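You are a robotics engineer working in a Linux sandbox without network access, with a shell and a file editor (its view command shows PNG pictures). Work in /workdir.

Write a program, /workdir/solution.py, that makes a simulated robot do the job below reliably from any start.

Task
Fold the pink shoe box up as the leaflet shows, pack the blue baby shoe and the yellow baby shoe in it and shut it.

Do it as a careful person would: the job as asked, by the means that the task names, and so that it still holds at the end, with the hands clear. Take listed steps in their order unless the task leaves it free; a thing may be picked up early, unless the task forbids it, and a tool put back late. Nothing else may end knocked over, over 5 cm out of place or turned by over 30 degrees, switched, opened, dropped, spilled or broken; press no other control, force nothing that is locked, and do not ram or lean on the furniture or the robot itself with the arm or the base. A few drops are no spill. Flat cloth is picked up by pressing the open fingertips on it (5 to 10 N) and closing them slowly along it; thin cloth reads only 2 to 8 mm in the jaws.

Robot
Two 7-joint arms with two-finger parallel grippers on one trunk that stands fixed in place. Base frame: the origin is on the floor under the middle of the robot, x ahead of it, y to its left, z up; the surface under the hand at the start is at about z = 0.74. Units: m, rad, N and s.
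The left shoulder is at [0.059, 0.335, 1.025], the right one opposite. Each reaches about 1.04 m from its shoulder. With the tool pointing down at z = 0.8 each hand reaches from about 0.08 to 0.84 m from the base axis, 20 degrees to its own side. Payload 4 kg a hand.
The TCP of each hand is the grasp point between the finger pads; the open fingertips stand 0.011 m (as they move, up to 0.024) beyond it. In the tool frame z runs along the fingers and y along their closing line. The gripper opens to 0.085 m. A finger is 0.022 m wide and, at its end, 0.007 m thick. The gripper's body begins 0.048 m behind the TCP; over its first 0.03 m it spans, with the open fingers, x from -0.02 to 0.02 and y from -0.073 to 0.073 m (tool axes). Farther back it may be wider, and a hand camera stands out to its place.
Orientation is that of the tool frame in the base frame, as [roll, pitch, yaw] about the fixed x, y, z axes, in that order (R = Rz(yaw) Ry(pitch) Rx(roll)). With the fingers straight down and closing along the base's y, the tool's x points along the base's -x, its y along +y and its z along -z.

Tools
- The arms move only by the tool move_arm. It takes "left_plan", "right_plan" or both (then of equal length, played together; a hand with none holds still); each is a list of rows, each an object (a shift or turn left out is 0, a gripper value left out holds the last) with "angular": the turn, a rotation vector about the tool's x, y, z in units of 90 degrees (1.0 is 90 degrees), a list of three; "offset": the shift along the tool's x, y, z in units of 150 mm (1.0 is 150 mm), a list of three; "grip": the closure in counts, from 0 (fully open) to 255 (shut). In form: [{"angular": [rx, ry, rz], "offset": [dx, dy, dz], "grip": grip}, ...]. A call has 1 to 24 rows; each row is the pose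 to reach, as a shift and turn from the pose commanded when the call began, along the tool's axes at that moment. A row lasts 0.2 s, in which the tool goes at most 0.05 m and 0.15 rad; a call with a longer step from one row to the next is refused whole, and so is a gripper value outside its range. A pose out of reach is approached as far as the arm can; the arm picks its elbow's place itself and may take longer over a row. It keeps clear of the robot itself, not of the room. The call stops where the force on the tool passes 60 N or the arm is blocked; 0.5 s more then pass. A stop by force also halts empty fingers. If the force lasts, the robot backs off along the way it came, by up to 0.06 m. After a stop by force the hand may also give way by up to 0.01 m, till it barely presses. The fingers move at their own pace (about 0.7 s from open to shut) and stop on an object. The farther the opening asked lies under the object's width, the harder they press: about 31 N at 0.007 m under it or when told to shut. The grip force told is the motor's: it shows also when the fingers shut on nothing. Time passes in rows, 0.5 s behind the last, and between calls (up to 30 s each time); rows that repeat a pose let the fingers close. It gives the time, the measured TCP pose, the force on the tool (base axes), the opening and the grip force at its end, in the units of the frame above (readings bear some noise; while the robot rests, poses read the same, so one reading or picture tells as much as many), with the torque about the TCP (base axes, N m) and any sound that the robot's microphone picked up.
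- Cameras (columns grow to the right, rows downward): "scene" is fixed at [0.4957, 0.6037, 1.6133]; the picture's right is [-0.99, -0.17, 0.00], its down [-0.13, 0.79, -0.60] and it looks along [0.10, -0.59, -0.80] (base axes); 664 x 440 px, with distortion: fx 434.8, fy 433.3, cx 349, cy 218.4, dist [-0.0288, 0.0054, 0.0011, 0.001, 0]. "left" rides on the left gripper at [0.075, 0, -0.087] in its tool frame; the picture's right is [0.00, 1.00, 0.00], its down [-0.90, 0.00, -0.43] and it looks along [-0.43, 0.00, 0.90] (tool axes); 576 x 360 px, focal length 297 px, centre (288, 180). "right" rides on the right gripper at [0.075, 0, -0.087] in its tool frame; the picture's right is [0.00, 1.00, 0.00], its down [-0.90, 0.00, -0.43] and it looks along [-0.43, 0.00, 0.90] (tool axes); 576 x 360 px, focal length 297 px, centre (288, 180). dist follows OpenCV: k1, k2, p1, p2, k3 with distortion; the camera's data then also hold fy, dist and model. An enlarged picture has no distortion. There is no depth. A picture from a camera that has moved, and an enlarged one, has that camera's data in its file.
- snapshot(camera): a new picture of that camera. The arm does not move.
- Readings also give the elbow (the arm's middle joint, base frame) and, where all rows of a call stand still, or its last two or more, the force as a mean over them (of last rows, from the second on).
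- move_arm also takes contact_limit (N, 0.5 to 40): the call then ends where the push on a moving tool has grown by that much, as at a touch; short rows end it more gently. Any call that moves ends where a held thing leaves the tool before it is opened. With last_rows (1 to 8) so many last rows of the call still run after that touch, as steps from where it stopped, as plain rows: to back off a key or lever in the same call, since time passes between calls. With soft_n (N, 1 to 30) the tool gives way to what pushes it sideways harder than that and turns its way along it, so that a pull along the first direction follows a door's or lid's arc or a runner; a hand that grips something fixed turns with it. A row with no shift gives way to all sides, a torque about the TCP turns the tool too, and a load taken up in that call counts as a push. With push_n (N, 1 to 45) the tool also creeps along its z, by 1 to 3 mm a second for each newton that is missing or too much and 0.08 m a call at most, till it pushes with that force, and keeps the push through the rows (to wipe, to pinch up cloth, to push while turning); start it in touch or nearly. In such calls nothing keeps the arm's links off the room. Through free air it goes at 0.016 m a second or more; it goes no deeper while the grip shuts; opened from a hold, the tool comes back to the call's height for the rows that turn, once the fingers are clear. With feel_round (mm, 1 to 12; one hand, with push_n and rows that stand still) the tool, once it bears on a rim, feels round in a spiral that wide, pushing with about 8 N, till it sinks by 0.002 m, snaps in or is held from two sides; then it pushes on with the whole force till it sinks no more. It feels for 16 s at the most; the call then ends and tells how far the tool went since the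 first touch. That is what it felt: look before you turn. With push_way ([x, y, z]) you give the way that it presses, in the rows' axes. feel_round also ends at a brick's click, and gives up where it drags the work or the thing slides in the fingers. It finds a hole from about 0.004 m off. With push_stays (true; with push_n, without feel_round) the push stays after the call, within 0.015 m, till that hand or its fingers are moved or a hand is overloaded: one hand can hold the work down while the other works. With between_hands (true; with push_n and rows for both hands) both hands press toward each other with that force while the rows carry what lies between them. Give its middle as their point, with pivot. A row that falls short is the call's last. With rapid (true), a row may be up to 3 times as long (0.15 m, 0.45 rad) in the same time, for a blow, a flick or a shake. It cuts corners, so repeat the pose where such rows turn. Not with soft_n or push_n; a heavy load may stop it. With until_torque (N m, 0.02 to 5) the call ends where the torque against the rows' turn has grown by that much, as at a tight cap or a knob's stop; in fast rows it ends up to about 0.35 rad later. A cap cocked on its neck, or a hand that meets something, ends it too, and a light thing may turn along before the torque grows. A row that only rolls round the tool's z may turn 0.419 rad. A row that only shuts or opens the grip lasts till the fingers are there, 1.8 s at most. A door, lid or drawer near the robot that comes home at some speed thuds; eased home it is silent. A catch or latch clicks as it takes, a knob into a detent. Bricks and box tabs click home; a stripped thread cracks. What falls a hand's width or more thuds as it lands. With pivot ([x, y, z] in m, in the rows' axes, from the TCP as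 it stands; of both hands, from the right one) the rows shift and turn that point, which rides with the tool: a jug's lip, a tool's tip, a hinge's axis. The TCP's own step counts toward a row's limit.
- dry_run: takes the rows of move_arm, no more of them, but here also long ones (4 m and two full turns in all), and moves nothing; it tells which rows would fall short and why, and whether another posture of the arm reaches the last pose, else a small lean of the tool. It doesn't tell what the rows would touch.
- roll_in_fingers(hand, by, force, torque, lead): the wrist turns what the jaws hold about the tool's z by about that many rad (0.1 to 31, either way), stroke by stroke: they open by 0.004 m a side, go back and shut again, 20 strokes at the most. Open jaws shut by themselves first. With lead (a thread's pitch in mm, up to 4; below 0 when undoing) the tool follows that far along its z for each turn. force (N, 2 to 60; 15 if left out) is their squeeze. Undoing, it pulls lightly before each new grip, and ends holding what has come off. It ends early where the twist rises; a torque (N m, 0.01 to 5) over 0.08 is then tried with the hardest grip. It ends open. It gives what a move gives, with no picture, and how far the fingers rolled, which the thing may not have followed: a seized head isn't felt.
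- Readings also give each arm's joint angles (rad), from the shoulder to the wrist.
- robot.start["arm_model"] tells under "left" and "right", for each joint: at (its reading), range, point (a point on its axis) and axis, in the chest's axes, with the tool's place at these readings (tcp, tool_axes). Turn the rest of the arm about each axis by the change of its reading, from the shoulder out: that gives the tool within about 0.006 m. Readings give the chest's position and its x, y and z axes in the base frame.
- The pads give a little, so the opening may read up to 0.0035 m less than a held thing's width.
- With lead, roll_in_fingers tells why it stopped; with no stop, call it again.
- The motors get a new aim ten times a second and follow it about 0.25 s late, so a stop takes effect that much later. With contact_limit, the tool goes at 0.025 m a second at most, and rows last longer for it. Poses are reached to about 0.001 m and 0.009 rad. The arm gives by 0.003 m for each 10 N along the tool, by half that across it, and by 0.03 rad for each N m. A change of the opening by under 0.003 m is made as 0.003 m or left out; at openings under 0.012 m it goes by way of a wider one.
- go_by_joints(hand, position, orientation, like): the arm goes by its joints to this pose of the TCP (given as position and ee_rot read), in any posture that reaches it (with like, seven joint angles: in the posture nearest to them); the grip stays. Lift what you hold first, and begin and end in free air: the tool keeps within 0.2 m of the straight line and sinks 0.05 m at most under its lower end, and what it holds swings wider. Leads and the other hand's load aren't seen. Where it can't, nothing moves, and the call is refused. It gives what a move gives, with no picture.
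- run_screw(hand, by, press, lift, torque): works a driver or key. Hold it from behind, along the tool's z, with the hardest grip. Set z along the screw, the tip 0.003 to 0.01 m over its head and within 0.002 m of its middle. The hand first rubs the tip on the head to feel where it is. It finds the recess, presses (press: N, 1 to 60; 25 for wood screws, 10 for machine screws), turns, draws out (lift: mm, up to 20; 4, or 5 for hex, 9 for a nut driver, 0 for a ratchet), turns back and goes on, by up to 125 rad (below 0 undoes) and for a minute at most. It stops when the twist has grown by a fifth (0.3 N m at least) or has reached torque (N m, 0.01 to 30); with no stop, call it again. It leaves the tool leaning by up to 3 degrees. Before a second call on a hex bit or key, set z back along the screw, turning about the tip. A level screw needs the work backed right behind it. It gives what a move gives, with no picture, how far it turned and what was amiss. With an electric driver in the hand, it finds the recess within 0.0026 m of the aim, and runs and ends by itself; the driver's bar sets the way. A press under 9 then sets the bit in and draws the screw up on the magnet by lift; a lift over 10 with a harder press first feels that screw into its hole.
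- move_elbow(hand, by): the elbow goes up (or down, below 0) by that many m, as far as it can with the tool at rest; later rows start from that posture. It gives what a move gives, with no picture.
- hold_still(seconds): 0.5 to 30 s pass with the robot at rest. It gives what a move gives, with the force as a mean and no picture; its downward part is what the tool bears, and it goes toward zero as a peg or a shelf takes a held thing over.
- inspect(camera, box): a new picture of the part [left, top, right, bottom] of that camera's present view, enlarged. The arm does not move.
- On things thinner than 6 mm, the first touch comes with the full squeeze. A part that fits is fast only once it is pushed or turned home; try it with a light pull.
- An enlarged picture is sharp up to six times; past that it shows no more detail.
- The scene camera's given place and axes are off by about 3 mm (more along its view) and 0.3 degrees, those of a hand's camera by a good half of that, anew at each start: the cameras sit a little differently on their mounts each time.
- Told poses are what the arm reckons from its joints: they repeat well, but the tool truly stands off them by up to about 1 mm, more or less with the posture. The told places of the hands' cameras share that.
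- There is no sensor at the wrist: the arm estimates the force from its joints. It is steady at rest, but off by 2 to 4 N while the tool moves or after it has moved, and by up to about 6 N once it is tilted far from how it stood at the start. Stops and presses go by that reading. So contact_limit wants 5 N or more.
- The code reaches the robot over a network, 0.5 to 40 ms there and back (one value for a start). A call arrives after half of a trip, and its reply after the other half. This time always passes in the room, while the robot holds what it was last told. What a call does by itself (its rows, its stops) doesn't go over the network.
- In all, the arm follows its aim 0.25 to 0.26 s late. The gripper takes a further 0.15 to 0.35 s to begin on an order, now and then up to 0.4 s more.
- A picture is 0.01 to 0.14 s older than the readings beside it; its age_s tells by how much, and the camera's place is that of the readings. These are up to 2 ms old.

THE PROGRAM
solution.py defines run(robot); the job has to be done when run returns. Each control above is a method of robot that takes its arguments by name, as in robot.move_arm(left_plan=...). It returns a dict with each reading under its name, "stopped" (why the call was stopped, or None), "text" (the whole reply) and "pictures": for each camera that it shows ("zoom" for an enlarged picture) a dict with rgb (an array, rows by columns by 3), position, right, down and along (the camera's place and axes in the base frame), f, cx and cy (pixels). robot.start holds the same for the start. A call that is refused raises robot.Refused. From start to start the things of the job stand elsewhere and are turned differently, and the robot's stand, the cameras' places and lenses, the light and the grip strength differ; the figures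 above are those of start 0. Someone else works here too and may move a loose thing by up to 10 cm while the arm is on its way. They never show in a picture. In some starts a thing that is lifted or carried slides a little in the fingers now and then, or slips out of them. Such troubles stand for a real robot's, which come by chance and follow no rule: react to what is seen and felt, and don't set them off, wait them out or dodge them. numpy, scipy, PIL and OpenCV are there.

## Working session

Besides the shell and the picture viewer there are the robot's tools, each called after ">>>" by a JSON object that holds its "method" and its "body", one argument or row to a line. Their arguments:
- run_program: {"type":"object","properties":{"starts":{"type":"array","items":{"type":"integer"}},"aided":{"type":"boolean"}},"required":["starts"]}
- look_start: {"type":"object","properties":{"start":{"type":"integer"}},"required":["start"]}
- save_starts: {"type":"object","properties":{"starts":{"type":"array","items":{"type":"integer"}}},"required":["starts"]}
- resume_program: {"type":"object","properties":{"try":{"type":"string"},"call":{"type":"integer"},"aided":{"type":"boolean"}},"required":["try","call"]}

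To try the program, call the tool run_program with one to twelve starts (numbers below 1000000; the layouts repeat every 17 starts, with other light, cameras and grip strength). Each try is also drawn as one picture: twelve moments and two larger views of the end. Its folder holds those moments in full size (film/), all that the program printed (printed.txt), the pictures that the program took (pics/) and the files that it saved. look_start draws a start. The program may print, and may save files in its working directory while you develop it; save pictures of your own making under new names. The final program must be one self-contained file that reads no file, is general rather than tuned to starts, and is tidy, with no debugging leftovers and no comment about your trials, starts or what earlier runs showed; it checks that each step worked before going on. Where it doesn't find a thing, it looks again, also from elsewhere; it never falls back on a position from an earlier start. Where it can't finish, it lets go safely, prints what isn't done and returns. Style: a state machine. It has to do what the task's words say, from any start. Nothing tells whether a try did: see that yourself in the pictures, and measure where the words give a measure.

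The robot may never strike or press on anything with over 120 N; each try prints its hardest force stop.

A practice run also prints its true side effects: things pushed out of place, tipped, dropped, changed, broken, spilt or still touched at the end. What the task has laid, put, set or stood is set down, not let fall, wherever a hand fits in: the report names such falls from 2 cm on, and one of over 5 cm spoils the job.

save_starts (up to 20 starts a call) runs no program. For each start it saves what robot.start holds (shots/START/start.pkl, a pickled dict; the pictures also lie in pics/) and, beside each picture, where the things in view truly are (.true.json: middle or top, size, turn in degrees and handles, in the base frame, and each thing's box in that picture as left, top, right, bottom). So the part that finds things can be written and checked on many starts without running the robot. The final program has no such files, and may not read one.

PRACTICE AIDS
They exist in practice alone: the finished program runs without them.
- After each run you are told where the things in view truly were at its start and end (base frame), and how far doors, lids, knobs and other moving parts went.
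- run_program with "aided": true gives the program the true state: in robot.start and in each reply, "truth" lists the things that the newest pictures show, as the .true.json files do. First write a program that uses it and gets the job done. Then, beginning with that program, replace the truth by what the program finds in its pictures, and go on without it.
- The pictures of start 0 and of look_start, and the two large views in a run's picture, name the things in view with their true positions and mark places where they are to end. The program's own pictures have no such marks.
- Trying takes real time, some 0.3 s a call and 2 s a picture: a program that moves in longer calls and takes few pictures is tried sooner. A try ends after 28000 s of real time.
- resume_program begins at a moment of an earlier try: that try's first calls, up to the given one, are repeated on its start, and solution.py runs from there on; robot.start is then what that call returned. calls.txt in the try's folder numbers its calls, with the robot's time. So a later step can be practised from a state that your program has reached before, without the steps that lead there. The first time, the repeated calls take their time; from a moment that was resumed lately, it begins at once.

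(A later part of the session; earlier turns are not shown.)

```bash
cd /workdir; cat src/d_job.py; cat src/dev_wrap.py; cat src/res.sh; cat src/x1.py; cat src/mk.sh
```

```text
# ------------------------------------------------------------------ the shoes

LANE = 38  # each shoe lies this far from the middle of the box
CARRY = 80  # height of the fingertips at which a shoe clears the walls
SWEPT = ((-188, 310, 98), (-131, 131, 150), (134, 259, 137), (-55, 55, 190))  # u from, u to, v
WORKED_ON = SWEPT + ((100, 260, 180),)


def room(shoe, start, bench):
    """How far a shoe is from all that the card and the fingers pass over."""
    def gap(frame, areas):
        u, v, _ = frame.to_local(shoe.spine()).T
        return min(np.hypot(u - np.clip(u, low, high), np.maximum(abs(v) - half, 0)).min()
                   for low, high, half in areas)

    way = [start.toward(bench, share) for share in np.linspace(0, 1, 9)]
    return min(gap(bench, WORKED_ON), *(gap(frame, SWEPT) for frame in way)) - 25


def lane_of(shoe, box, slack=0):
    """The side of the box (1 left, -1 right) in which a shoe lies well, or 0."""
    u, v, _ = box.to_local(shoe.spine()).T
    side = np.sign(v[1])
    return side * np.all((abs(u - 3) < 43 + slack) & (abs(side * v - 45) < 21 + slack))


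def carry_shoe(arms, hand, shoe, goal, floor, look_closer, height):
    """Picks a shoe up by its waist and sets it down at the goal, `floor` over the table."""
    def over(place, w, gap):
        heading = 180 + SIGN[hand] * wrap(SIGN[hand] * place.yaw, -25, 180)
        return np.array([*place.origin[:2], TABLE_Z + w, heading, 0, 0, gap])

    arms.travel({hand: over(shoe, 120, 76)}, height)
    arms.move({hand: [over(shoe, 120, 76)] * 2})
    shoe = look_closer()
    arms.move({hand: [over(shoe, 62, 76)] * 2})
    if arms.move({hand: [over(shoe, 11, 76)]}, step=7, touch=12):
        raise Trouble('a finger met something beside the shoe')
    arms.move({hand: [over(shoe, 9, 50)] + [over(shoe, 9, 0)] * 5}, step=20)
    width = arms.width(hand)
    if not 22 < width < 56:
        raise Trouble('the shoe is not in the jaws')
    grip = width - 10
    arms.move({hand: [over(shoe, 9, grip), over(shoe, CARRY, grip), over(goal, CARRY, grip)]},
              step=35, turn=12, carrying=True)
    arms.move({hand: [over(goal, floor + 9, grip)]}, step=7, touch=10, carrying=True)
    if arms.actual(hand)[2] > TABLE_Z + floor + 28:
        arms.move({hand: [over(goal, CARRY, grip), over(shoe, CARRY, grip)]}, step=35, turn=12, carrying=True)
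        arms.move({hand: [over(shoe, 9, grip)]}, step=7, touch=10, carrying=True)
    released = np.array([*arms.aim[hand][:6], width + 9])
    arms.move({hand: [released] * 4 + [raised(released, 70)]}, step=25)


# ---------------------------------------------------------- the state machine

STATES = ('find', 'clear', 'square', 'calibrate', 'left side', 'right side', 'left ears', 'right ears',
          'front', 'left wing', 'right wing', 'flap', 'back', 'blue shoe', 'yellow shoe', 'lid')
COLOURS = ('blue', 'yellow')
TRIES = 5
BENCH_X = 387  # here the box's floor is on the table and the flap is within reach
VIEW_U = {'front': -40, 'left wing': 115, 'right wing': 115, 'flap': 115}  # where to look from
LOOKOUTS = ((470, 190), (410, 320), (530, 130), (520, 320))

# For each folding state, where its creases have to come to rest: least, usual, most.
RESTS = {'front': {'front': (82, 90, 100), 'ridge': (60, 90, 120), 'inner': (60, 90, 120)},
         'flap': {'flap': (36, 51, 90)},
         'back': {'back': (26, 36, 90), 'lid': (-20, 0, 60)},
         'lid': {'back': (82, 89, 100), 'lid': (86, 93, 110), 'flap': (36, 86, 150)}}
for side in HANDS:
    ears = f'{side} front ear', f'{side} back ear'
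    RESTS[f'{side} side'] = {f'{side} side': (78, 85, 105), **dict.fromkeys(ears, (-60, -12, 100))}
    RESTS[f'{side} ears'] = dict.fromkeys(ears, (70, 84, 115))
    RESTS[f'{side} wing'] = {f'{side} wing': (87, 94, 125)}
    RESTS['front'].update({f'{side} side': (78, 90, 105), ears[0]: (0, 90, 150)})
    RESTS['lid'][ears[1]] = 0, 90, 150


class Job:
    """Acts in one state, looks at the outcome, and goes to the first state that is not done."""

    def __init__(self, robot):
        self.robot = robot
        self.arms = Arms(robot)
        self.mounts = {camera: np.zeros(6) for camera in (*HANDS, 'scene')}
        self.views = []
        self.box = Box(Frame(470, 0, 0))
        self.box_seen = False
        self.last_action = None
        self.bench = None
        self.shoes = {}
        self.done = set()
        self.tries = Counter()

    def run(self):
        state = 'find'
        while state and self.tries[state] < TRIES + 3 * (state in ('find', 'square')):
            self.tries[state] += 1
            for step in (self.act, self.check):
                try:
                    step(state)
                except (Trouble, self.robot.Refused) as trouble:
                    print(f'{state}: {trouble}')
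                    self.let_go()
            state = next((state for state in STATES if not self.is_done(state)), None)
        if state:
            print('Not done:', ', '.join(STATES[STATES.index(state):]))
        else:
            print('The box is folded, packed and shut.')

    def is_done(self, state):
        if state == 'find':
            return self.box_seen and len(self.shoes) == len(COLOURS)
        if 'lid' in self.done:
            return True
        if state == 'clear':
            return not self.shoes_in_the_way()
        if state == 'square':
            return self.on_bench()
        if state.endswith('shoe'):
            return self.packed(state.split()[0])
        if state.endswith('ears') and 'front' not in self.done:
            return state in self.done and self.at_rest(state, self.box)
        return state in self.done

    def act(self, state):
        *which, action = state.split()
        getattr(self, 'do_' + action)(*which)

    def check(self, state):
        if state != 'find':
            self.last_action, self.box_seen = state, False
            x, y, _ = self.box.frame.origin
            self.view_from(Frame(x, y, 0), (VIEW_U.get(state, 10), 130, 215), 180, (10, 0))
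            self.locate(HANDS)

    def at_rest(self, state, box):
        return (all(least < box.folds[crease] < most for crease, (least, _, most) in RESTS[state].items())
                and (state != 'front' or self.arms.clicked))

    # Looking

    def look(self, cameras):
        return [View(camera, self.robot.snapshot(camera=camera)['pictures'][camera], self.mounts[camera])
                for camera in cameras]

    def headroom(self):
        """A height at which the fingertips pass over the box."""
        return 245 if self.tries['lid'] else 195 if self.tries['back'] else 125

    def view_from(self, frame, tip, heading, lean):
        goals = {hand: frame.pose(hand, tip, heading, lean) for hand in HANDS}
        self.arms.travel(goals, self.headroom())
        for hand in HANDS:
            self.arms.settle(hand, 20 if heading == 180 else 180)

    def locate(self, cameras):
        """Takes pictures, finds the box and the shoes, and judges the last action by them."""
        self.views = self.look(cameras)
        self.box_seen = self.locate_box(search=False) or self.locate_box(search=True)
        for colour in COLOURS:
            found = list(filter(None, (find_shoe(view, colour) for view in self.views)))
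            if found:
                self.shoes[colour] = min(found, key=lambda shoe: shoe.doubt)

    def locate_box(self, search):
        """Tries the shape that the last action should have left, then the shape before it."""
        close, state = self.views[:2], self.last_action
        hoped = {crease: usual for crease, (_, usual, _) in RESTS.get(state, {}).items()}
        shapes = [{**self.box.folds, **hoped}] + [{**dict.fromkeys(hoped, 0), **self.box.folds}] * bool(hoped)
        seen = False
        for guess in [Box(self.box.frame, folds) for folds in shapes]:
            box = measure_box(close, search_box(self.views, guess) if search else guess, guess.folds if search else hoped)
            if is_seen(close, box):
                self.box, seen = box, True
                if hoped and self.at_rest(state, box):
                    self.done.add(state)
                    break
        return seen

    def confirm(self):
        views = self.look(HANDS)
        if all(max(view.misfit(box) for view in views) > 0.09
               for box in (refold(views, self.box, creases) for creases in ((), self.box.folds))):
            raise Trouble('the box has been moved')

    # What has to hold

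    def worker(self):
        return 'left' if self.bench.origin[1] >= 0 else 'right'

    def on_bench(self):
        u, v, _ = self.bench.to_local(self.box.frame.origin)
        return bool(self.tries['square']) and -7 < u < 15 and abs(v) < 22 and abs(self.box.frame.yaw) < 5

    def shoes_in_the_way(self):
        if 'back' in self.done:
            return []
        start = self.box.frame
        return [colour for colour, shoe in self.shoes.items()
                if room(shoe, start, start if self.on_bench() else self.bench) < 5]

    def packed(self, colour):
        slack = 0 if self.tries[colour + ' shoe'] < 3 else 12
        return bool(self.tries['lid'] or lane_of(self.shoes[colour], self.box.frame, slack))

    # The states

    def folder(self):
        return Folder(self.arms, self.box.frame, self.confirm)

    def do_find(self):
        x, y = LOOKOUTS[(self.tries['find'] - 1) % len(LOOKOUTS)]
        self.view_from(Frame(x, 0, 0), (0, y, 300), 180, (15, 0))
        self.locate((*HANDS, 'scene'))
        if self.bench is None and self.is_done('find'):
            def merit(bench):
                least = min(room(shoe, self.box.frame, bench) for shoe in self.shoes.values())
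                return min(least, 25) - 0.1 * abs(bench.origin[1])

            self.bench = max((Frame(BENCH_X, y, 0) for y in range(-30, 31, 5)), key=merit)

    def do_clear(self):
        colour = self.shoes_in_the_way()[0]
        shoe = self.shoes[colour]

        def is_free(spot):
            points = spot.to_base([(u, v, 0) for u in range(-60, 61, 20) for v in range(-60, 61, 20)])
            bare = np.max([sample(np.float32(view.table), view.project(points)) for view in self.views], 0) > 0.5
            own = np.linalg.norm(points[:, None] - shoe.spine(), axis=2).min(1) < 45
            return room(spot, self.box.frame, self.bench) > 22 and (bare | own).mean() > 0.95

        side = np.sign(shoe.origin[1] - self.box.frame.origin[1])
        spots = [Shoe(x, side * y, 0) for x in range(370, 541, 20) for y in range(190, 421, 10)]
        spot = next(filter(is_free, sorted(spots, key=shoe.distance)), None)
        if spot is None:
            self.shoes.pop(colour)
            raise Trouble('no free place in view for the shoe')
        self.move_shoe(colour, spot, 0)

    def do_square(self):
        self.folder().slide_to(self.bench, [hand for hand in HANDS if f'{hand} side' in self.done], self.headroom())
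        self.box = Box(self.bench, self.box.folds)

    def do_calibrate(self):
        """Views of the flat blank from two directions tell how the cameras sit on the hands."""
        views = self.views[:2]
        self.view_from(self.box.frame, (60, 130, 190), 270, (0, 25))
        views += self.look(HANDS)
        box = fit_box(views, self.box, calibrate=True)
        if max(view.misfit(box) for view in views) > 0.03:
            raise Trouble('the box has been moved')
        self.mounts.update({view.camera: view.mount for view in views})
        self.done.add('calibrate')

    def do_side(self, hand):
        self.folder().fold_side(hand)

    def do_ears(self, hand):
        ears = [(end, self.box.folds[f'{hand} {name} ear']) for end, name in ((-1, 'front'), (1, 'back'))]
        self.folder().fold_ears(hand, [(end, angle) for end, angle in ears if not 76 < angle < 110])

    def do_front(self):
        self.arms.clicked = False
        folder = self.folder()
        folder.roll_front(self.worker())
        folder.lock_front(self.worker())

    def do_wing(self, hand):
        self.folder().fold_wing(hand)

    def do_flap(self):
        self.folder().crease_flap(self.worker())

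    def do_back(self):
        self.folder().raise_back(self.worker(), max(0, self.box.folds.get('back', 0)))

    def do_shoe(self, colour):
        frame = self.box.frame
        taken = sum(lane_of(shoe, frame, 12) for other, shoe in self.shoes.items() if other != colour)
        side = -taken or np.sign(frame.to_local(self.shoes[colour].origin)[1])
        self.move_shoe(colour, Frame(*frame.to_base([3, side * LANE, 0])[:2], frame.yaw), 2 * SKIN)

    def do_lid(self):
        u, w = on_lid(self.box.folds['back'], self.box.folds['back'] + self.box.folds['lid'], LID)
        start = min(np.degrees(np.arctan2(w, u - FLOOR_U)) - 3, 68)
        self.folder().shut_lid(self.worker(), start, 185 if self.tries['lid'] == 1 else 245)

    def move_shoe(self, colour, goal, floor):
        shoe = self.shoes.pop(colour)
        hand = 'left' if shoe.origin[1] + goal.origin[1] > 2 * self.box.frame.origin[1] else 'right'

        def look_closer():
            view, = self.look([hand])
            seen = find_shoe(view, colour)
            if seen is None or seen.distance(shoe) > 30 or view.misfit(self.box) > 0.15:
                raise Trouble('the shoe or the box has been moved')
            return seen

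        carry_shoe(self.arms, hand, shoe, goal, floor, look_closer, self.headroom())

    def let_go(self):
        """Opens fingers that pinch something and lifts the hands off the work, the upper one first."""
        for hand in sorted(HANDS, key=lambda hand: -self.arms.actual(hand)[2]):
            width = self.arms.width(hand)
            pose = np.array([*self.arms.actual(hand)[:6], min(width + 10, 85) if width > 1.5 else 0])
            try:
                self.arms.move({hand: [pose] * 4 + [raised(pose, 125)]}, step=15)
            except (Trouble, self.robot.Refused) as trouble:
                print(f'letting go: {trouble}')


def run(robot):
    Job(robot).run()


import pickle, traceback
np.set_printoptions(precision=1,suppress=True,linewidth=200)
SPY=[True]
def short(n): return ''.join(w[0] for w in n.split()).upper() if ' ' in n else n
def instrument(job):
    robot=job.robot; arms=job.arms; note=arms.note; mv=arms.move; look=job.look; check=job.check; k=[0]; prev={}; cur=['']
    def log(*a):
        with open('log.txt','a') as f: print(*a,file=f)
    def logged(reading):
        note(reading)
        extra=[l[:90] for l in reading['text'].split('\n') if not l.startswith(('stops so far','time','left_','right_','chest','left joints','right joints'))]
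        if extra: log('  TEXT',robot._n,extra)
    arms.note=logged
    def move(*a,**kw):
        try: return mv(*a,**kw)
        finally:
            for h in a[0]:
                R=arms.reading
                log(robot._n,R['time'],h[0],'q',arms.aim[h],'give',arms.give(h),'w',round(arms.width(h),1),'F',np.array(R[h+'_force']),'j',np.degrees(R.get(h+'_joint angles',[0])).round().astype(int))
            if 'truth' in robot.start and SPY[0]: spy()
    seen={}
    def spy(cams=('scene',)):
        T={}
        for c in cams: T.update({x['name'].replace('pink shoe box ',''):x for x in robot.snapshot(camera=c)['truth']})
        now={n:t['now'] for n,t in T.items() if 'now' in t}
        b=T.get('pink shoe box')
        log('  TRUE',b and (np.array(b['centre'])*1000,round(b['yaw']+90,1)),' '.join(f'{short(n)}={a:.0f}' for n,a in sorted(now.items()) if abs(a-seen.get(n,0))>1))
        seen.update(now)
    job.spy=spy
    arms.move=move
    snap=robot.snapshot; pics={}
    class Tap:
        def __getattr__(s,n): return getattr(robot,n)
        def snapshot(s,camera):
            r=snap(camera=camera); pics[camera]=r['pictures'][camera]; return r
    job.robot=Tap()
    def state(): return dict(frame=(*job.box.frame.origin[:2],job.box.frame.yaw),folds=dict(job.box.folds),mounts=dict(job.mounts),done=set(job.done),tries=dict(job.tries),bench=job.bench and tuple(job.bench.origin[:2]),shoes={c:(*s.origin[:2],s.yaw) for c,s in job.shoes.items()},n=robot._n)
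    def look2(cams):
        pics.clear(); V=look(cams); k[0]+=1
        pickle.dump(dict(pics=dict(pics),state=state()),open(f'v{k[0]:02d}.pkl','wb'))
        log('LOOK',k[0],'n',robot._n,'misfit before',[round(float(v.misfit(job.box)),3) for v in V]); return V
    job.look=look2
    def check2(st):
        try: check(st)
        finally:
            b=job.box; sh={c:np.array([*b.frame.to_local(s.origin)[:2],wrap(s.yaw-b.frame.yaw,-90,180)]).round().astype(int) for c,s in job.shoes.items()}
            log('STATE',st,'v',k[0],'n',robot._n,'t',arms.reading['time'],'seen',job.box_seen,'ok',st in job.done,b.frame.origin[:2],round(b.frame.yaw,1),' '.join(f'{short(n)}={a:.0f}' for n,a in b.folds.items() if abs(a-prev.get(n,999))>1.5),*[f'{c[0]}{x}' for c,x in sh.items()],'mis',[round(float(v.misfit(b)),3) for v in job.views[:2]],'agr',int(agreement(job.views[:2],b)))
            prev.update(b.folds); pickle.dump(state(),open(f'state{robot._n}.pkl','wb'))
    job.check=check2
    return job
def restore(job,s):
    job.box=Box(Frame(*s['frame']),s['folds']); job.box_seen=True; job.mounts=s['mounts']; job.done=set(s['done']); job.tries=Counter(s['tries'])
    job.bench=Frame(*s['bench'],0); job.shoes={c:Shoe(*x) for c,x in s['shoes'].items()}
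def run(robot):
    try: instrument(Job(robot)).run()
    except Exception: print(traceback.format_exc()[-900:])
#!/bin/bash
# res.sh RUN N [extra.py]: dev build that resumes with the state saved as stateN.pkl (resume at call N-1); extra.py defines go(job)
cd /workdir/src
python3 - "$1" "$2" > /tmp/res_state.py <<'P'
import sys,pickle,numpy as np
s=pickle.load(open(f'/workdir/runs/{sys.argv[1]}/state{sys.argv[2]}.pkl','rb'))
def plain(x):
    if isinstance(x,dict): return {k:plain(v) for k,v in x.items()}
    if isinstance(x,set): return sorted(x)
    if isinstance(x,(tuple,list,np.ndarray)): return [plain(v) for v in x]
    return float(x) if isinstance(x,np.floating) else x
print('\nSAVED=',plain(s))
print('''SAVED['mounts']={k:np.array(v) for k,v in SAVED['mounts'].items()}
def go(job):
    job.check('square'); job.run()
def run(robot):
    try:
        job=instrument(Job(robot)); restore(job,SAVED); go(job)
    except Exception: print(traceback.format_exc()[-900:])
''')
P
./mk.sh dev_wrap.py /tmp/res_state.py $3
def go(job):
    arms=job.arms; mv=arms.move; n=[0]
    def split(paths,**k):
        n[0]+=1
        if n[0] in (6,8,9,10) :
            for i in range(max(map(len,paths.values()))): mv({h:[p[min(i,len(p)-1)]] for h,p in paths.items()},**k)
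        elif n[0]>10: raise Trouble('end')
        else: return mv(paths,**k)
    arms.move=split
    f=job.folder()
    try: f.roll_front(job.worker()); f.lock_front(job.worker())
    except Trouble as t: print(t)
#!/bin/bash
cd /workdir/src; cat a_base.py b_vision.py c_steps.py d_job.py "$@" > ../solution.py; python3 -m pyflakes ../solution.py 2>/dev/null; python3 -c "import ast;ast.parse(open('/workdir/solution.py').read())"
```

```bash
cd /workdir; diff src_040/c_steps.py src/c_steps.py; cat my/replica.py | head -150; python -c "import mujoco; print(mujoco.__version__)"; nproc
```

```text
33a34,35
>         for hand in goals:
>             self.arms.settle(hand, 70)
37c39
<     def hold_and_approach(self, hand, goal, spot, heading=180, lean=(0, 10), depth=9):
---
>     def hold_and_approach(self, hand, goal, spot, heading=180, lean=(0, 10), depth=9, height=100):
40c42
<         self.approach({hand: goal, holder: self.box.pose(holder, (*spot, 12), heading, lean)})
---
>         self.approach({hand: goal, holder: self.box.pose(holder, (*spot, 14), heading, lean)}, height)
43c45
<         if not depth - 3 < self.arms.give(holder)[2] < depth + 8:
---
>         if abs(self.arms.give(holder)[2] - depth - 2 * SKIN - FINGER * sin(abs(lean[0]))) > 5:
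116c118
<         def face(point):
---
>         def face(point, v=v):
135c137
<         held = self.hold_and_approach(hand, face((FRONT_END - 10, 10)), (26, 27), 360, (28, 0), 11)
---
>         held = self.hold_and_approach(hand, face((FRONT_END - 10, 10), 20), (26, 27), 360, (28, 0), 11, 120)
137c139
<         move({hand: [face((FRONT_END + ahead, -0.3)) for ahead in (-10, 0, 6)],
---
>         move({hand: [face((FRONT_END + ahead, -0.3), 20) for ahead in (-10, 2, 8)],
139,142c141,148
<         move({hand: [face(on_inner_wall(0, bend, 55) + [lead - 2.5, -0.5])
<                      for bend, lead in ((8, 7), (16, 9), (24, 10), (32, 10), (40, 9))]}, step=4)
<         move({hand: [face((FRONT_END - 5, 28)), face((FRONT_END - 6, 0.5))], holder: [held]}, step=10)
<         move({hand: [face((FRONT_END + 8, 0.5)), hook(5, 18, 7, 8), hook(10, 28, 6, 8), hook(16, 40, 5, 8)],
---
>         felt = 7.2 + self.arms.give(hand)[0]
>         if abs(felt) < 4:
>             self.box = self.box.moved(felt, 0)
>         move({hand: [face(on_inner_wall(front, slope, RIDGE + INNER) + [lead, -1.5], 20) for front, slope, lead in (
>             (0, 8, 8), (0, 16, 8.5), (1, 25, 8.5), (4, 35, 7.5), (7, 44, 6.5), (10, 53, 6), (12, 66, 5))]}, step=4)
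>         move({hand: [face((-168, 36), 20), face((FRONT_END - 8, 15), 20), face((FRONT_END - 8, 0.5))],
>               holder: [held]}, step=10)
>         move({hand: [face((FRONT_END + 5, 5)), hook(5, 18, 7, 8), hook(10, 28, 6, 8), hook(16, 40, 5, 8)],
153a160,161
>         if self.arms.width(hand) < 5:
>             raise Trouble('the inner wall has not come over')
"""Offline stand-in for the robot (my own rough model), for checking paths and clearances."""
import numpy as np, mujoco, cv2, pickle, sys
from scipy.spatial.transform import Rotation as Rot
from scipy.spatial import ConvexHull
from PIL import Image
def reach(gap): return 24-56.93+np.sqrt(57.15**2-(gap/2-5)**2)
def mir(P): return [(u,-v) for u,v in P]
def sym(P): return P+mir(P)
EAR=[(70.7,99.3),(130.7,99.3),(130.7,137.5),(111,147.8),(70.7,147.8)]
WING=[(134,91.8),(136,101),(142,110),(152,119),(167,128),(183,137),(242,137),(259,91.8)]
SIDE=[(-70.7,96.5),(70.7,96.5),(70.7,150),(-70.7,150)]
FE=[(-u,v) for u,v in EAR]
PAN=[('box',None,(0,0),None,sym([(-74.1,96.5),(74.1,96.5)]),0),
('left side','box',(0,96.5),(1,0,0),SIDE,141),('right side','box',(0,-96.5),(-1,0,0),mir(SIDE),141),
('left back ear','left side',(70.7,123),(0,-1,0),EAR,49),('right back ear','right side',(70.7,-123),(0,-1,0),mir(EAR),49),
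('left front ear','left side',(-70.7,123),(0,1,0),FE,49),('right front ear','right side',(-70.7,-123),(0,1,0),mir(FE),49),
('front wall','box',(-74.1,0),(0,1,0),sym([(-74.1,97.8),(-127.2,97.8)]),195),
('wall top','front wall',(-127.2,0),(0,1,0),sym([(-127.2,94),(-134.1,94)]),188),
('inner wall','wall top',(-134.1,0),(0,1,0),sym([(-134.1,94),(-184.7,91)]),188),
('back wall','box',(74.1,0),(0,-1,0),sym([(74.1,97.2),(127.1,97.2)]),195),
('lid','back wall',(127.1,0),(0,-1,0),sym([(127.1,92),(265.1,92)]),185),
('left lid wing','lid',(196,91.8),(1,0,0),WING,125),('right lid wing','lid',(196,-91.8),(-1,0,0),mir(WING),125),
('lid flap','lid',(265.1,0),(0,-1,0),sym([(265.1,88),(309.6,82)]),176)]
def S(a): return ' '.join('%.6g'%x for x in np.ravel(a))
def build(o,yaw,shoes):
    assets=[]
    def mesh(n,V): assets.append(f'<mesh name="{n}" vertex="{S(np.array(V)*1e-3)}"/>')
    def body(name,pp):
        n,par,piv,ax,out,L=[p for p in PAN if p[0]==name][0]
        mesh(n,[(u-piv[0],v-piv[1],w) for u,v in out for w in (-1.5,1.5)])
        j=f'<joint name="{n}" axis="{S(ax)}" stiffness="1" damping="{L*1e-5}" armature="2e-5"/>' if par else '<freejoint/>'
        pos=S(np.array([piv[0]-pp[0],piv[1]-pp[1],0])*1e-3) if par else S(np.array([o[0],o[1],741.5])*1e-3)
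        return f'<body name="{n}" pos="{pos}" euler="0 0 {0 if par else yaw}">{j}<geom name="{n}" type="mesh" mesh="{n}" density="170" friction="0.45" rgba="0.9 0.55 0.65 1"/>'+''.join(body(p[0],piv) for p in PAN if p[1]==n)+'</body>'
    box=body('box',(0,0)); hands='';act=''
    for s,t in ((1,'p'),(-1,'m')):
        mesh('pad'+t,[(x*10.6,s*y,z) for x in (-1,1) for y,z in ((0,0),(4.5,0),(7.2,-3),(7.2,-37.5),(0,-37.5))])
        mesh('back'+t,[(x*7.5,s*y,z) for x in (-1,1) for y,z in ((6,-5),(11,-5),(13,-10),(13,-40),(6,-40))])
        mesh('knuck'+t,[(x*13.5,s*y,z) for x in (-1,1) for y,z in ((1,-38),(13,-36),(31,-43),(33,-53),(1,-50))])
    for i,h in enumerate(('left','right')):
        G=lambda n,a,c='0.25 0.25 0.28 1': f'<geom name="{h} {n}" {a} contype="{2<<i}" conaffinity="1" priority="1" friction="0.8" mass="0.01" rgba="{c}"/>'
        B=lambda n,lo,hi: G(n,f'type="box" pos="{S((np.array(lo)+hi)/2e3)}" size="{S((np.array(hi)-lo)/2e3)}"')
        f=''
        for s,t in ((1,'p'),(-1,'m')):
            f+=f'<body name="{h}f{t}" gravcomp="1"><joint name="{h}y{t}" type="slide" axis="0 {s} 0" armature="0.3" damping="40"/><joint name="{h}z{t}" type="slide" axis="0 0 1" armature="0.3" damping="100"/>'+G('pad'+t,f'type="mesh" mesh="pad{t}"','0.6 0.6 0.65 1')+G('back'+t,f'type="mesh" mesh="back{t}"')+G('knuck'+t,f'type="mesh" mesh="knuck{t}"')+'</body>'
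            f+=G('outer'+t,'type="box" size="0.015 0.006 0.03" pos="0 0.01 0" euler="10 0 0"')+G('inner'+t,'type="box" size="0.0195 0.006 0.033" pos="0 0.01 0" euler="10 0 0"')
            act+=f'<position name="{h}y{t}" joint="{h}y{t}" kp="9000" forcerange="-31 31"/><position name="{h}z{t}" joint="{h}z{t}" kp="30000"/>'
        js=''.join(f'<joint name="{h}t{k}" type="slide" axis="{S(np.eye(3)[k])}" armature="1" damping="60"/>' for k in range(3))+''.join(f'<joint name="{h}r{k}" axis="{S(np.eye(3)[k])}" armature="0.02" damping="2"/>' for k in range(3))
        act+=''.join(f'<position name="{h}t{k}" joint="{h}t{k}" kp="{(1300,1300,2300)[k]}"/>' for k in range(3))+''.join(f'<position name="{h}r{k}" joint="{h}r{k}" kp="60"/>' for k in range(3))
        hands+=f'<body name="{h}0" gravcomp="1">{js}<inertial pos="0 0 0" mass="0.1" diaginertia="1e-3 1e-3 1e-3"/><body name="{h}" euler="180 0 0" gravcomp="1">'+B('palm',(-20,-38,-103),(20,38,-48))+G('base','type="cylinder" size="0.04 0.11" pos="0 0 -0.213"','0.85 0.85 0.85 1')+B('pod',(-57,-18,-120),(-30,18,-85))+B('cam',(66,-14,-115),(98,14,-84))+B('module',(30,-45,-167),(80,45,-140))+f+'</body></body>'
    sh=''.join(f'<body name="shoe{k}" pos="{x/1e3} {y/1e3} 0.7555" euler="0 0 {a}"><freejoint/><geom name="shoe{k}" type="box" size="0.0525 0.022 0.0155" mass="0.03" rgba="{c} 1"/></body>' for k,((x,y,a),c) in enumerate(zip(shoes,('0.3 0.5 0.9','0.9 0.8 0.2'))))
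    lf=Rot.from_euler('z',yaw,degrees=True).apply([0.37+0.078,0,0.134])+[o[0]/1e3,o[1]/1e3,0.74]
    xml=f'''<mujoco><option timestep="0.001" integrator="implicitfast" cone="elliptic" impratio="5"><flag midphase="disable" multiccd="enable"/></option>
    <default><geom solref="0.004 1" solimp="0.95 0.99 0.0005"/></default><asset>{''.join(assets)}</asset><worldbody>
    <geom name="table" type="plane" pos="0 0 0.74" size="2 2 0.1" friction="0.5"/>
    <body pos="{S(lf)}" euler="0 0 {yaw}"><geom name="leaflet" type="box" size="0.002 0.21 0.155" euler="0 30 0" rgba="0.9 0.9 0.85 1"/></body>{box}{hands}{sh}</worldbody><actuator>{act}</actuator></mujoco>'''
    return mujoco.MjModel.from_xml_string(xml)
class Replica:
    class Refused(Exception): pass
    def __init__(s,o=(441,15),yaw=0,shoes=(),sets=None,ratio=0.6,My=1.0):
        s.m=m=build(o,yaw,shoes); s.d=d=mujoco.MjData(m); s._n=0; s.o=np.array([o[0],o[1],740])/1e3; s.yaw=yaw; s.ratio=ratio; s.My=My
        s.names=[p[0] for p in PAN[1:]]; s.L=np.array([p[5] for p in PAN[1:]])*1e-3
        s.j=np.array([m.joint(n).id for n in s.names]); s.a=m.jnt_qposadr[s.j]
        s.rest=np.zeros(len(s.j)); s.mx=np.zeros(len(s.j)); s.latched=False; s.frames=[]; s.nextf=0; s.every=None; s.views=[(200,30)]
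        for n,a in (sets or {}).items():
            for k,nn in enumerate(s.names):
                if nn.endswith(n): s.rest[k]=a; s.mx[k]=a/ratio; d.qpos[s.a[k]]=np.radians(a)
        s.cmd={}; s.gap={}; s.gaim={}; s.eul={}; s.seen={}
        for h,y in (('left',0.2),('right',-0.2)):
            s.cmd[h]=(np.array([0.45,y,1.0]),np.diag([-1.,1,-1])); s.gap[h]=s.gaim[h]=85.; s.eul[h]=np.array([0,0,np.pi])
            s.aim(h,*s.cmd[h])
        for i in range(m.nu): d.qpos[m.jnt_qposadr[m.actuator_trnid[i,0]]]=d.ctrl[i]
        s.hg={h:[g for g in range(m.ngeom) if (m.geom(g).name or '').startswith(h+' ') and m.geom_contype[g]>1] for h in s.cmd}
        s.crease(); mujoco.mj_forward(m,d); s.start=s.read(True); s.start['pictures']={'scene':None}
    def aim(s,h,p,R):
        m,d=s.m,s.d
        e=Rot.from_matrix(R@np.diag([1,-1,-1])).as_euler('XYZ'); e[2]=s.eul[h][2]+(e[2]-s.eul[h][2]+np.pi)%(2*np.pi)-np.pi; s.eul[h]=e
        i=m.actuator(h+'t0').id; d.ctrl[i:i+3]=p; d.ctrl[i+3:i+6]=e
        s.gap[h]+=np.clip(s.gaim[h]-s.gap[h],-1.2,1.2); g=s.gap[h]
        ga=max(0,(d.joint(h+'yp').qpos[0]+d.joint(h+'ym').qpos[0])*1e3) if d.time>0 else g; z=reach(min(ga,85)); k=ga/85
        for sg,t in ((1,'p'),(-1,'m')):
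            d.actuator(h+'y'+t).ctrl=g/2e3; d.actuator(h+'z'+t).ctrl=z/1e3
            for n,A,Bv in (('outer',(ga/2+26,z-48),(60+8*np.sin(k*np.pi/2),-62-26*k)),('inner',(ga/2+7,z-44),(13,-78))):
                A=np.array(A);Bv=np.array(Bv); gm=m.geom(f'{h} {n}{t}'); c=(A+Bv)/2e3; gm.pos=[0,sg*c[0],c[1]]
                a=np.arctan2(-sg*(A-Bv)[0],(A-Bv)[1]); gm.quat=[np.cos(a/2),np.sin(a/2),0,0]; gm.size[2]=np.linalg.norm(A-Bv)/2e3+0.004
    def crease(s):
        th=np.degrees(s.d.qpos[s.a]); s.mx=np.maximum(s.mx,np.abs(th))
        e=8.7+(1.04-s.ratio)*np.maximum(0,s.mx-8.7)
        s.rest=np.clip(s.rest,th-e,th+9)
        lim=th-np.maximum(8.7,(1-s.ratio)*s.mx); s.rest+=np.maximum(0,lim-s.rest)*0.01/3
        s.m.jnt_stiffness[s.j]=s.My*s.L/np.radians(e); s.m.qpos_spring[s.a]=np.radians(s.rest)
        k=[s.names.index(n) for n in ('front wall','wall top','inner wall')]
        if not s.latched and abs(th[k].sum()-270)<4 and abs(th[k[0]]-90)<5: s.latched=True; print('   [click]')
        if s.latched: s.m.jnt_stiffness[s.j[k]]=8; s.m.qpos_spring[s.a[k]]=np.pi/2
    def run(s,T,path=None):
        m,d=s.m,s.d; N=int(round(T/0.01))
        for i in range(N):
            for h in s.cmd:
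                if path and h in path:
                    (p0,R0),(p1,R1),w=path[h]; k=(i+1)/N; s.aim(h,p0+(p1-p0)*k,R0@Rot.from_rotvec(w*k).as_matrix())
                elif s.gap[h]!=s.gaim[h] or i==0: s.aim(h,*s.cmd[h])
            s.crease(); mujoco.mj_step(m,d,10)
            if i%5==0: s.watch()
            if s.every and d.time>=s.nextf: s.nextf=d.time+s.every; s.shot()
        dm=min((mujoco.mj_geomDistance(m,d,a,b,0.04,None),a,b) for a in s.hg['left'] for b in s.hg['right'] if np.linalg.norm(d.geom_xpos[a]-d.geom_xpos[b])<m.geom_rbound[a]+m.geom_rbound[b]+0.04) if any(np.linalg.norm(d.geom_xpos[a]-d.geom_xpos[b])<m.geom_rbound[a]+m.geom_rbound[b]+0.04 for a in s.hg['left'] for b in s.hg['right']) else (1,0,0)
        if dm[0]<0.03:
            k='NEAR '+m.geom(dm[1]).name+'/'+m.geom(dm[2]).name; s.seen[k]=min(s.seen.get(k,99),dm[0]*1e3)
    def watch(s):
        m,d=s.m,s.d; f=np.zeros(6); tot={}
        for i in range(d.ncon):
            a,b=d.contact.geom[i]
            if m.geom_contype[a]>1 or m.geom_contype[b]>1:
                if m.geom_contype[a]<=1: a,b=b,a
                mujoco.mj_contactForce(m,d,i,f); k=m.geom(a).name.replace('left ','L').replace('right ','R')+'>'+m.geom(b).name; tot[k]=tot.get(k,0)+f[0]
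        for k,v in tot.items(): s.seen[k]=max(s.seen.get(k,0),v)
    def read(s,truth=False):
        m,d=s.m,s.d; r={'stopped':None,'text':'time:','time':round(d.time,1),'pictures':{}}
        for h in s.cmd:
            r[h+'_position']=d.body(h).xpos.copy(); r[h+'_ee_rot']=Rot.from_matrix(d.body(h).xmat.reshape(3,3)).as_euler('xyz')
            i=m.actuator(h+'t0').id; r[h+'_force']=-d.actuator_force[i:i+3].copy(); r[h+'_grip_width']=max(0,d.joint(h+'yp').qpos[0]+d.joint(h+'ym').qpos[0])
        if truth:
            R=d.body('box').xmat.reshape(3,3)
            r['truth']=[dict(name='pink shoe box',centre=np.round(d.body('box').xpos,3).tolist(),yaw=round(np.degrees(np.arctan2(R[1,0],R[0,0]))-90,1),tilt=round(np.degrees(np.arccos(min(1,R[2,2])))))]
            for n,a in zip(s.names,s.a): r['truth'].append(dict(name='pink shoe box '+n,now=np.degrees(d.qpos[a]),pivot=d.body(n).xpos.copy(),centre=d.geom(n).xpos.copy()))
        return r
    def done(s):
        s._n+=1
        if s.seen and s.verbose: print('     .',s._n,' '.join(f'{k}:{v:.0f}' for k,v in s.seen.items() if s.verbose>1 or 'pad' not in k or 'leaf' in k or 'shoe' in k or v>35)) if (s.verbose>1 or any('pad' not in k or 'leaf' in k or 'shoe' in k or v>35 for k,v in s.seen.items())) else None
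        s.seen={}
    verbose=1
    def move_arm(s,left_plan=None,right_plan=None,**kw):
        plans={h:p for h,p in (('left',left_plan),('right',right_plan)) if p}; base=dict(s.cmd)
        for i in range(len(next(iter(plans.values())))):
            path={}
            for h,p in plans.items():
                p0,R0=base[h]; new=(p0+R0@np.array(p[i]['offset'])*0.15,R0@Rot.from_rotvec(np.array(p[i]['angular'])*np.pi/2).as_matrix())
                w=Rot.from_matrix(s.cmd[h][1].T@new[1]).as_rotvec()
                if max(np.linalg.norm(new[0]-s.cmd[h][0])/0.05,np.linalg.norm(w)/0.15)>(3 if kw.get('rapid') else 1): raise s.Refused('step')
                D=np.linalg.norm(new[0]-new[1][:,2]*0.3095-[0.06,0.335 if h=='left' else -0.335,1.025])*1e3
                if D>715: s.seen['REACH '+h]=max(D,s.seen.get('REACH '+h,0))
                if D<255: s.seen['FOLD '+h]=min(D,s.seen.get('FOLD '+h,999))
                path[h]=(s.cmd[h],new,w); s.cmd[h]=new; s.gaim[h]=85-p[i]['grip']/3 if p[i]['grip']<255 else -7
            s.run(0.2,path)
        s.run(0.5); s.done(); return s.read()
    def hold_still(s,seconds): s.run(seconds); s.done(); return s.read()
    def snapshot(s,camera):
        s._n+=1; r=s.read(True); r['pictures']={camera:{'rgb':np.zeros((4,4,3),'u1')}}; s.shot(); return r
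    def shot(s):
        for az,el in s.views: s.frames.append(s.draw(az,el))
    scale=1.25; centre=(30,0,70)
    def draw(s,az,el,W=400,H=300):
3.10.0
2
```

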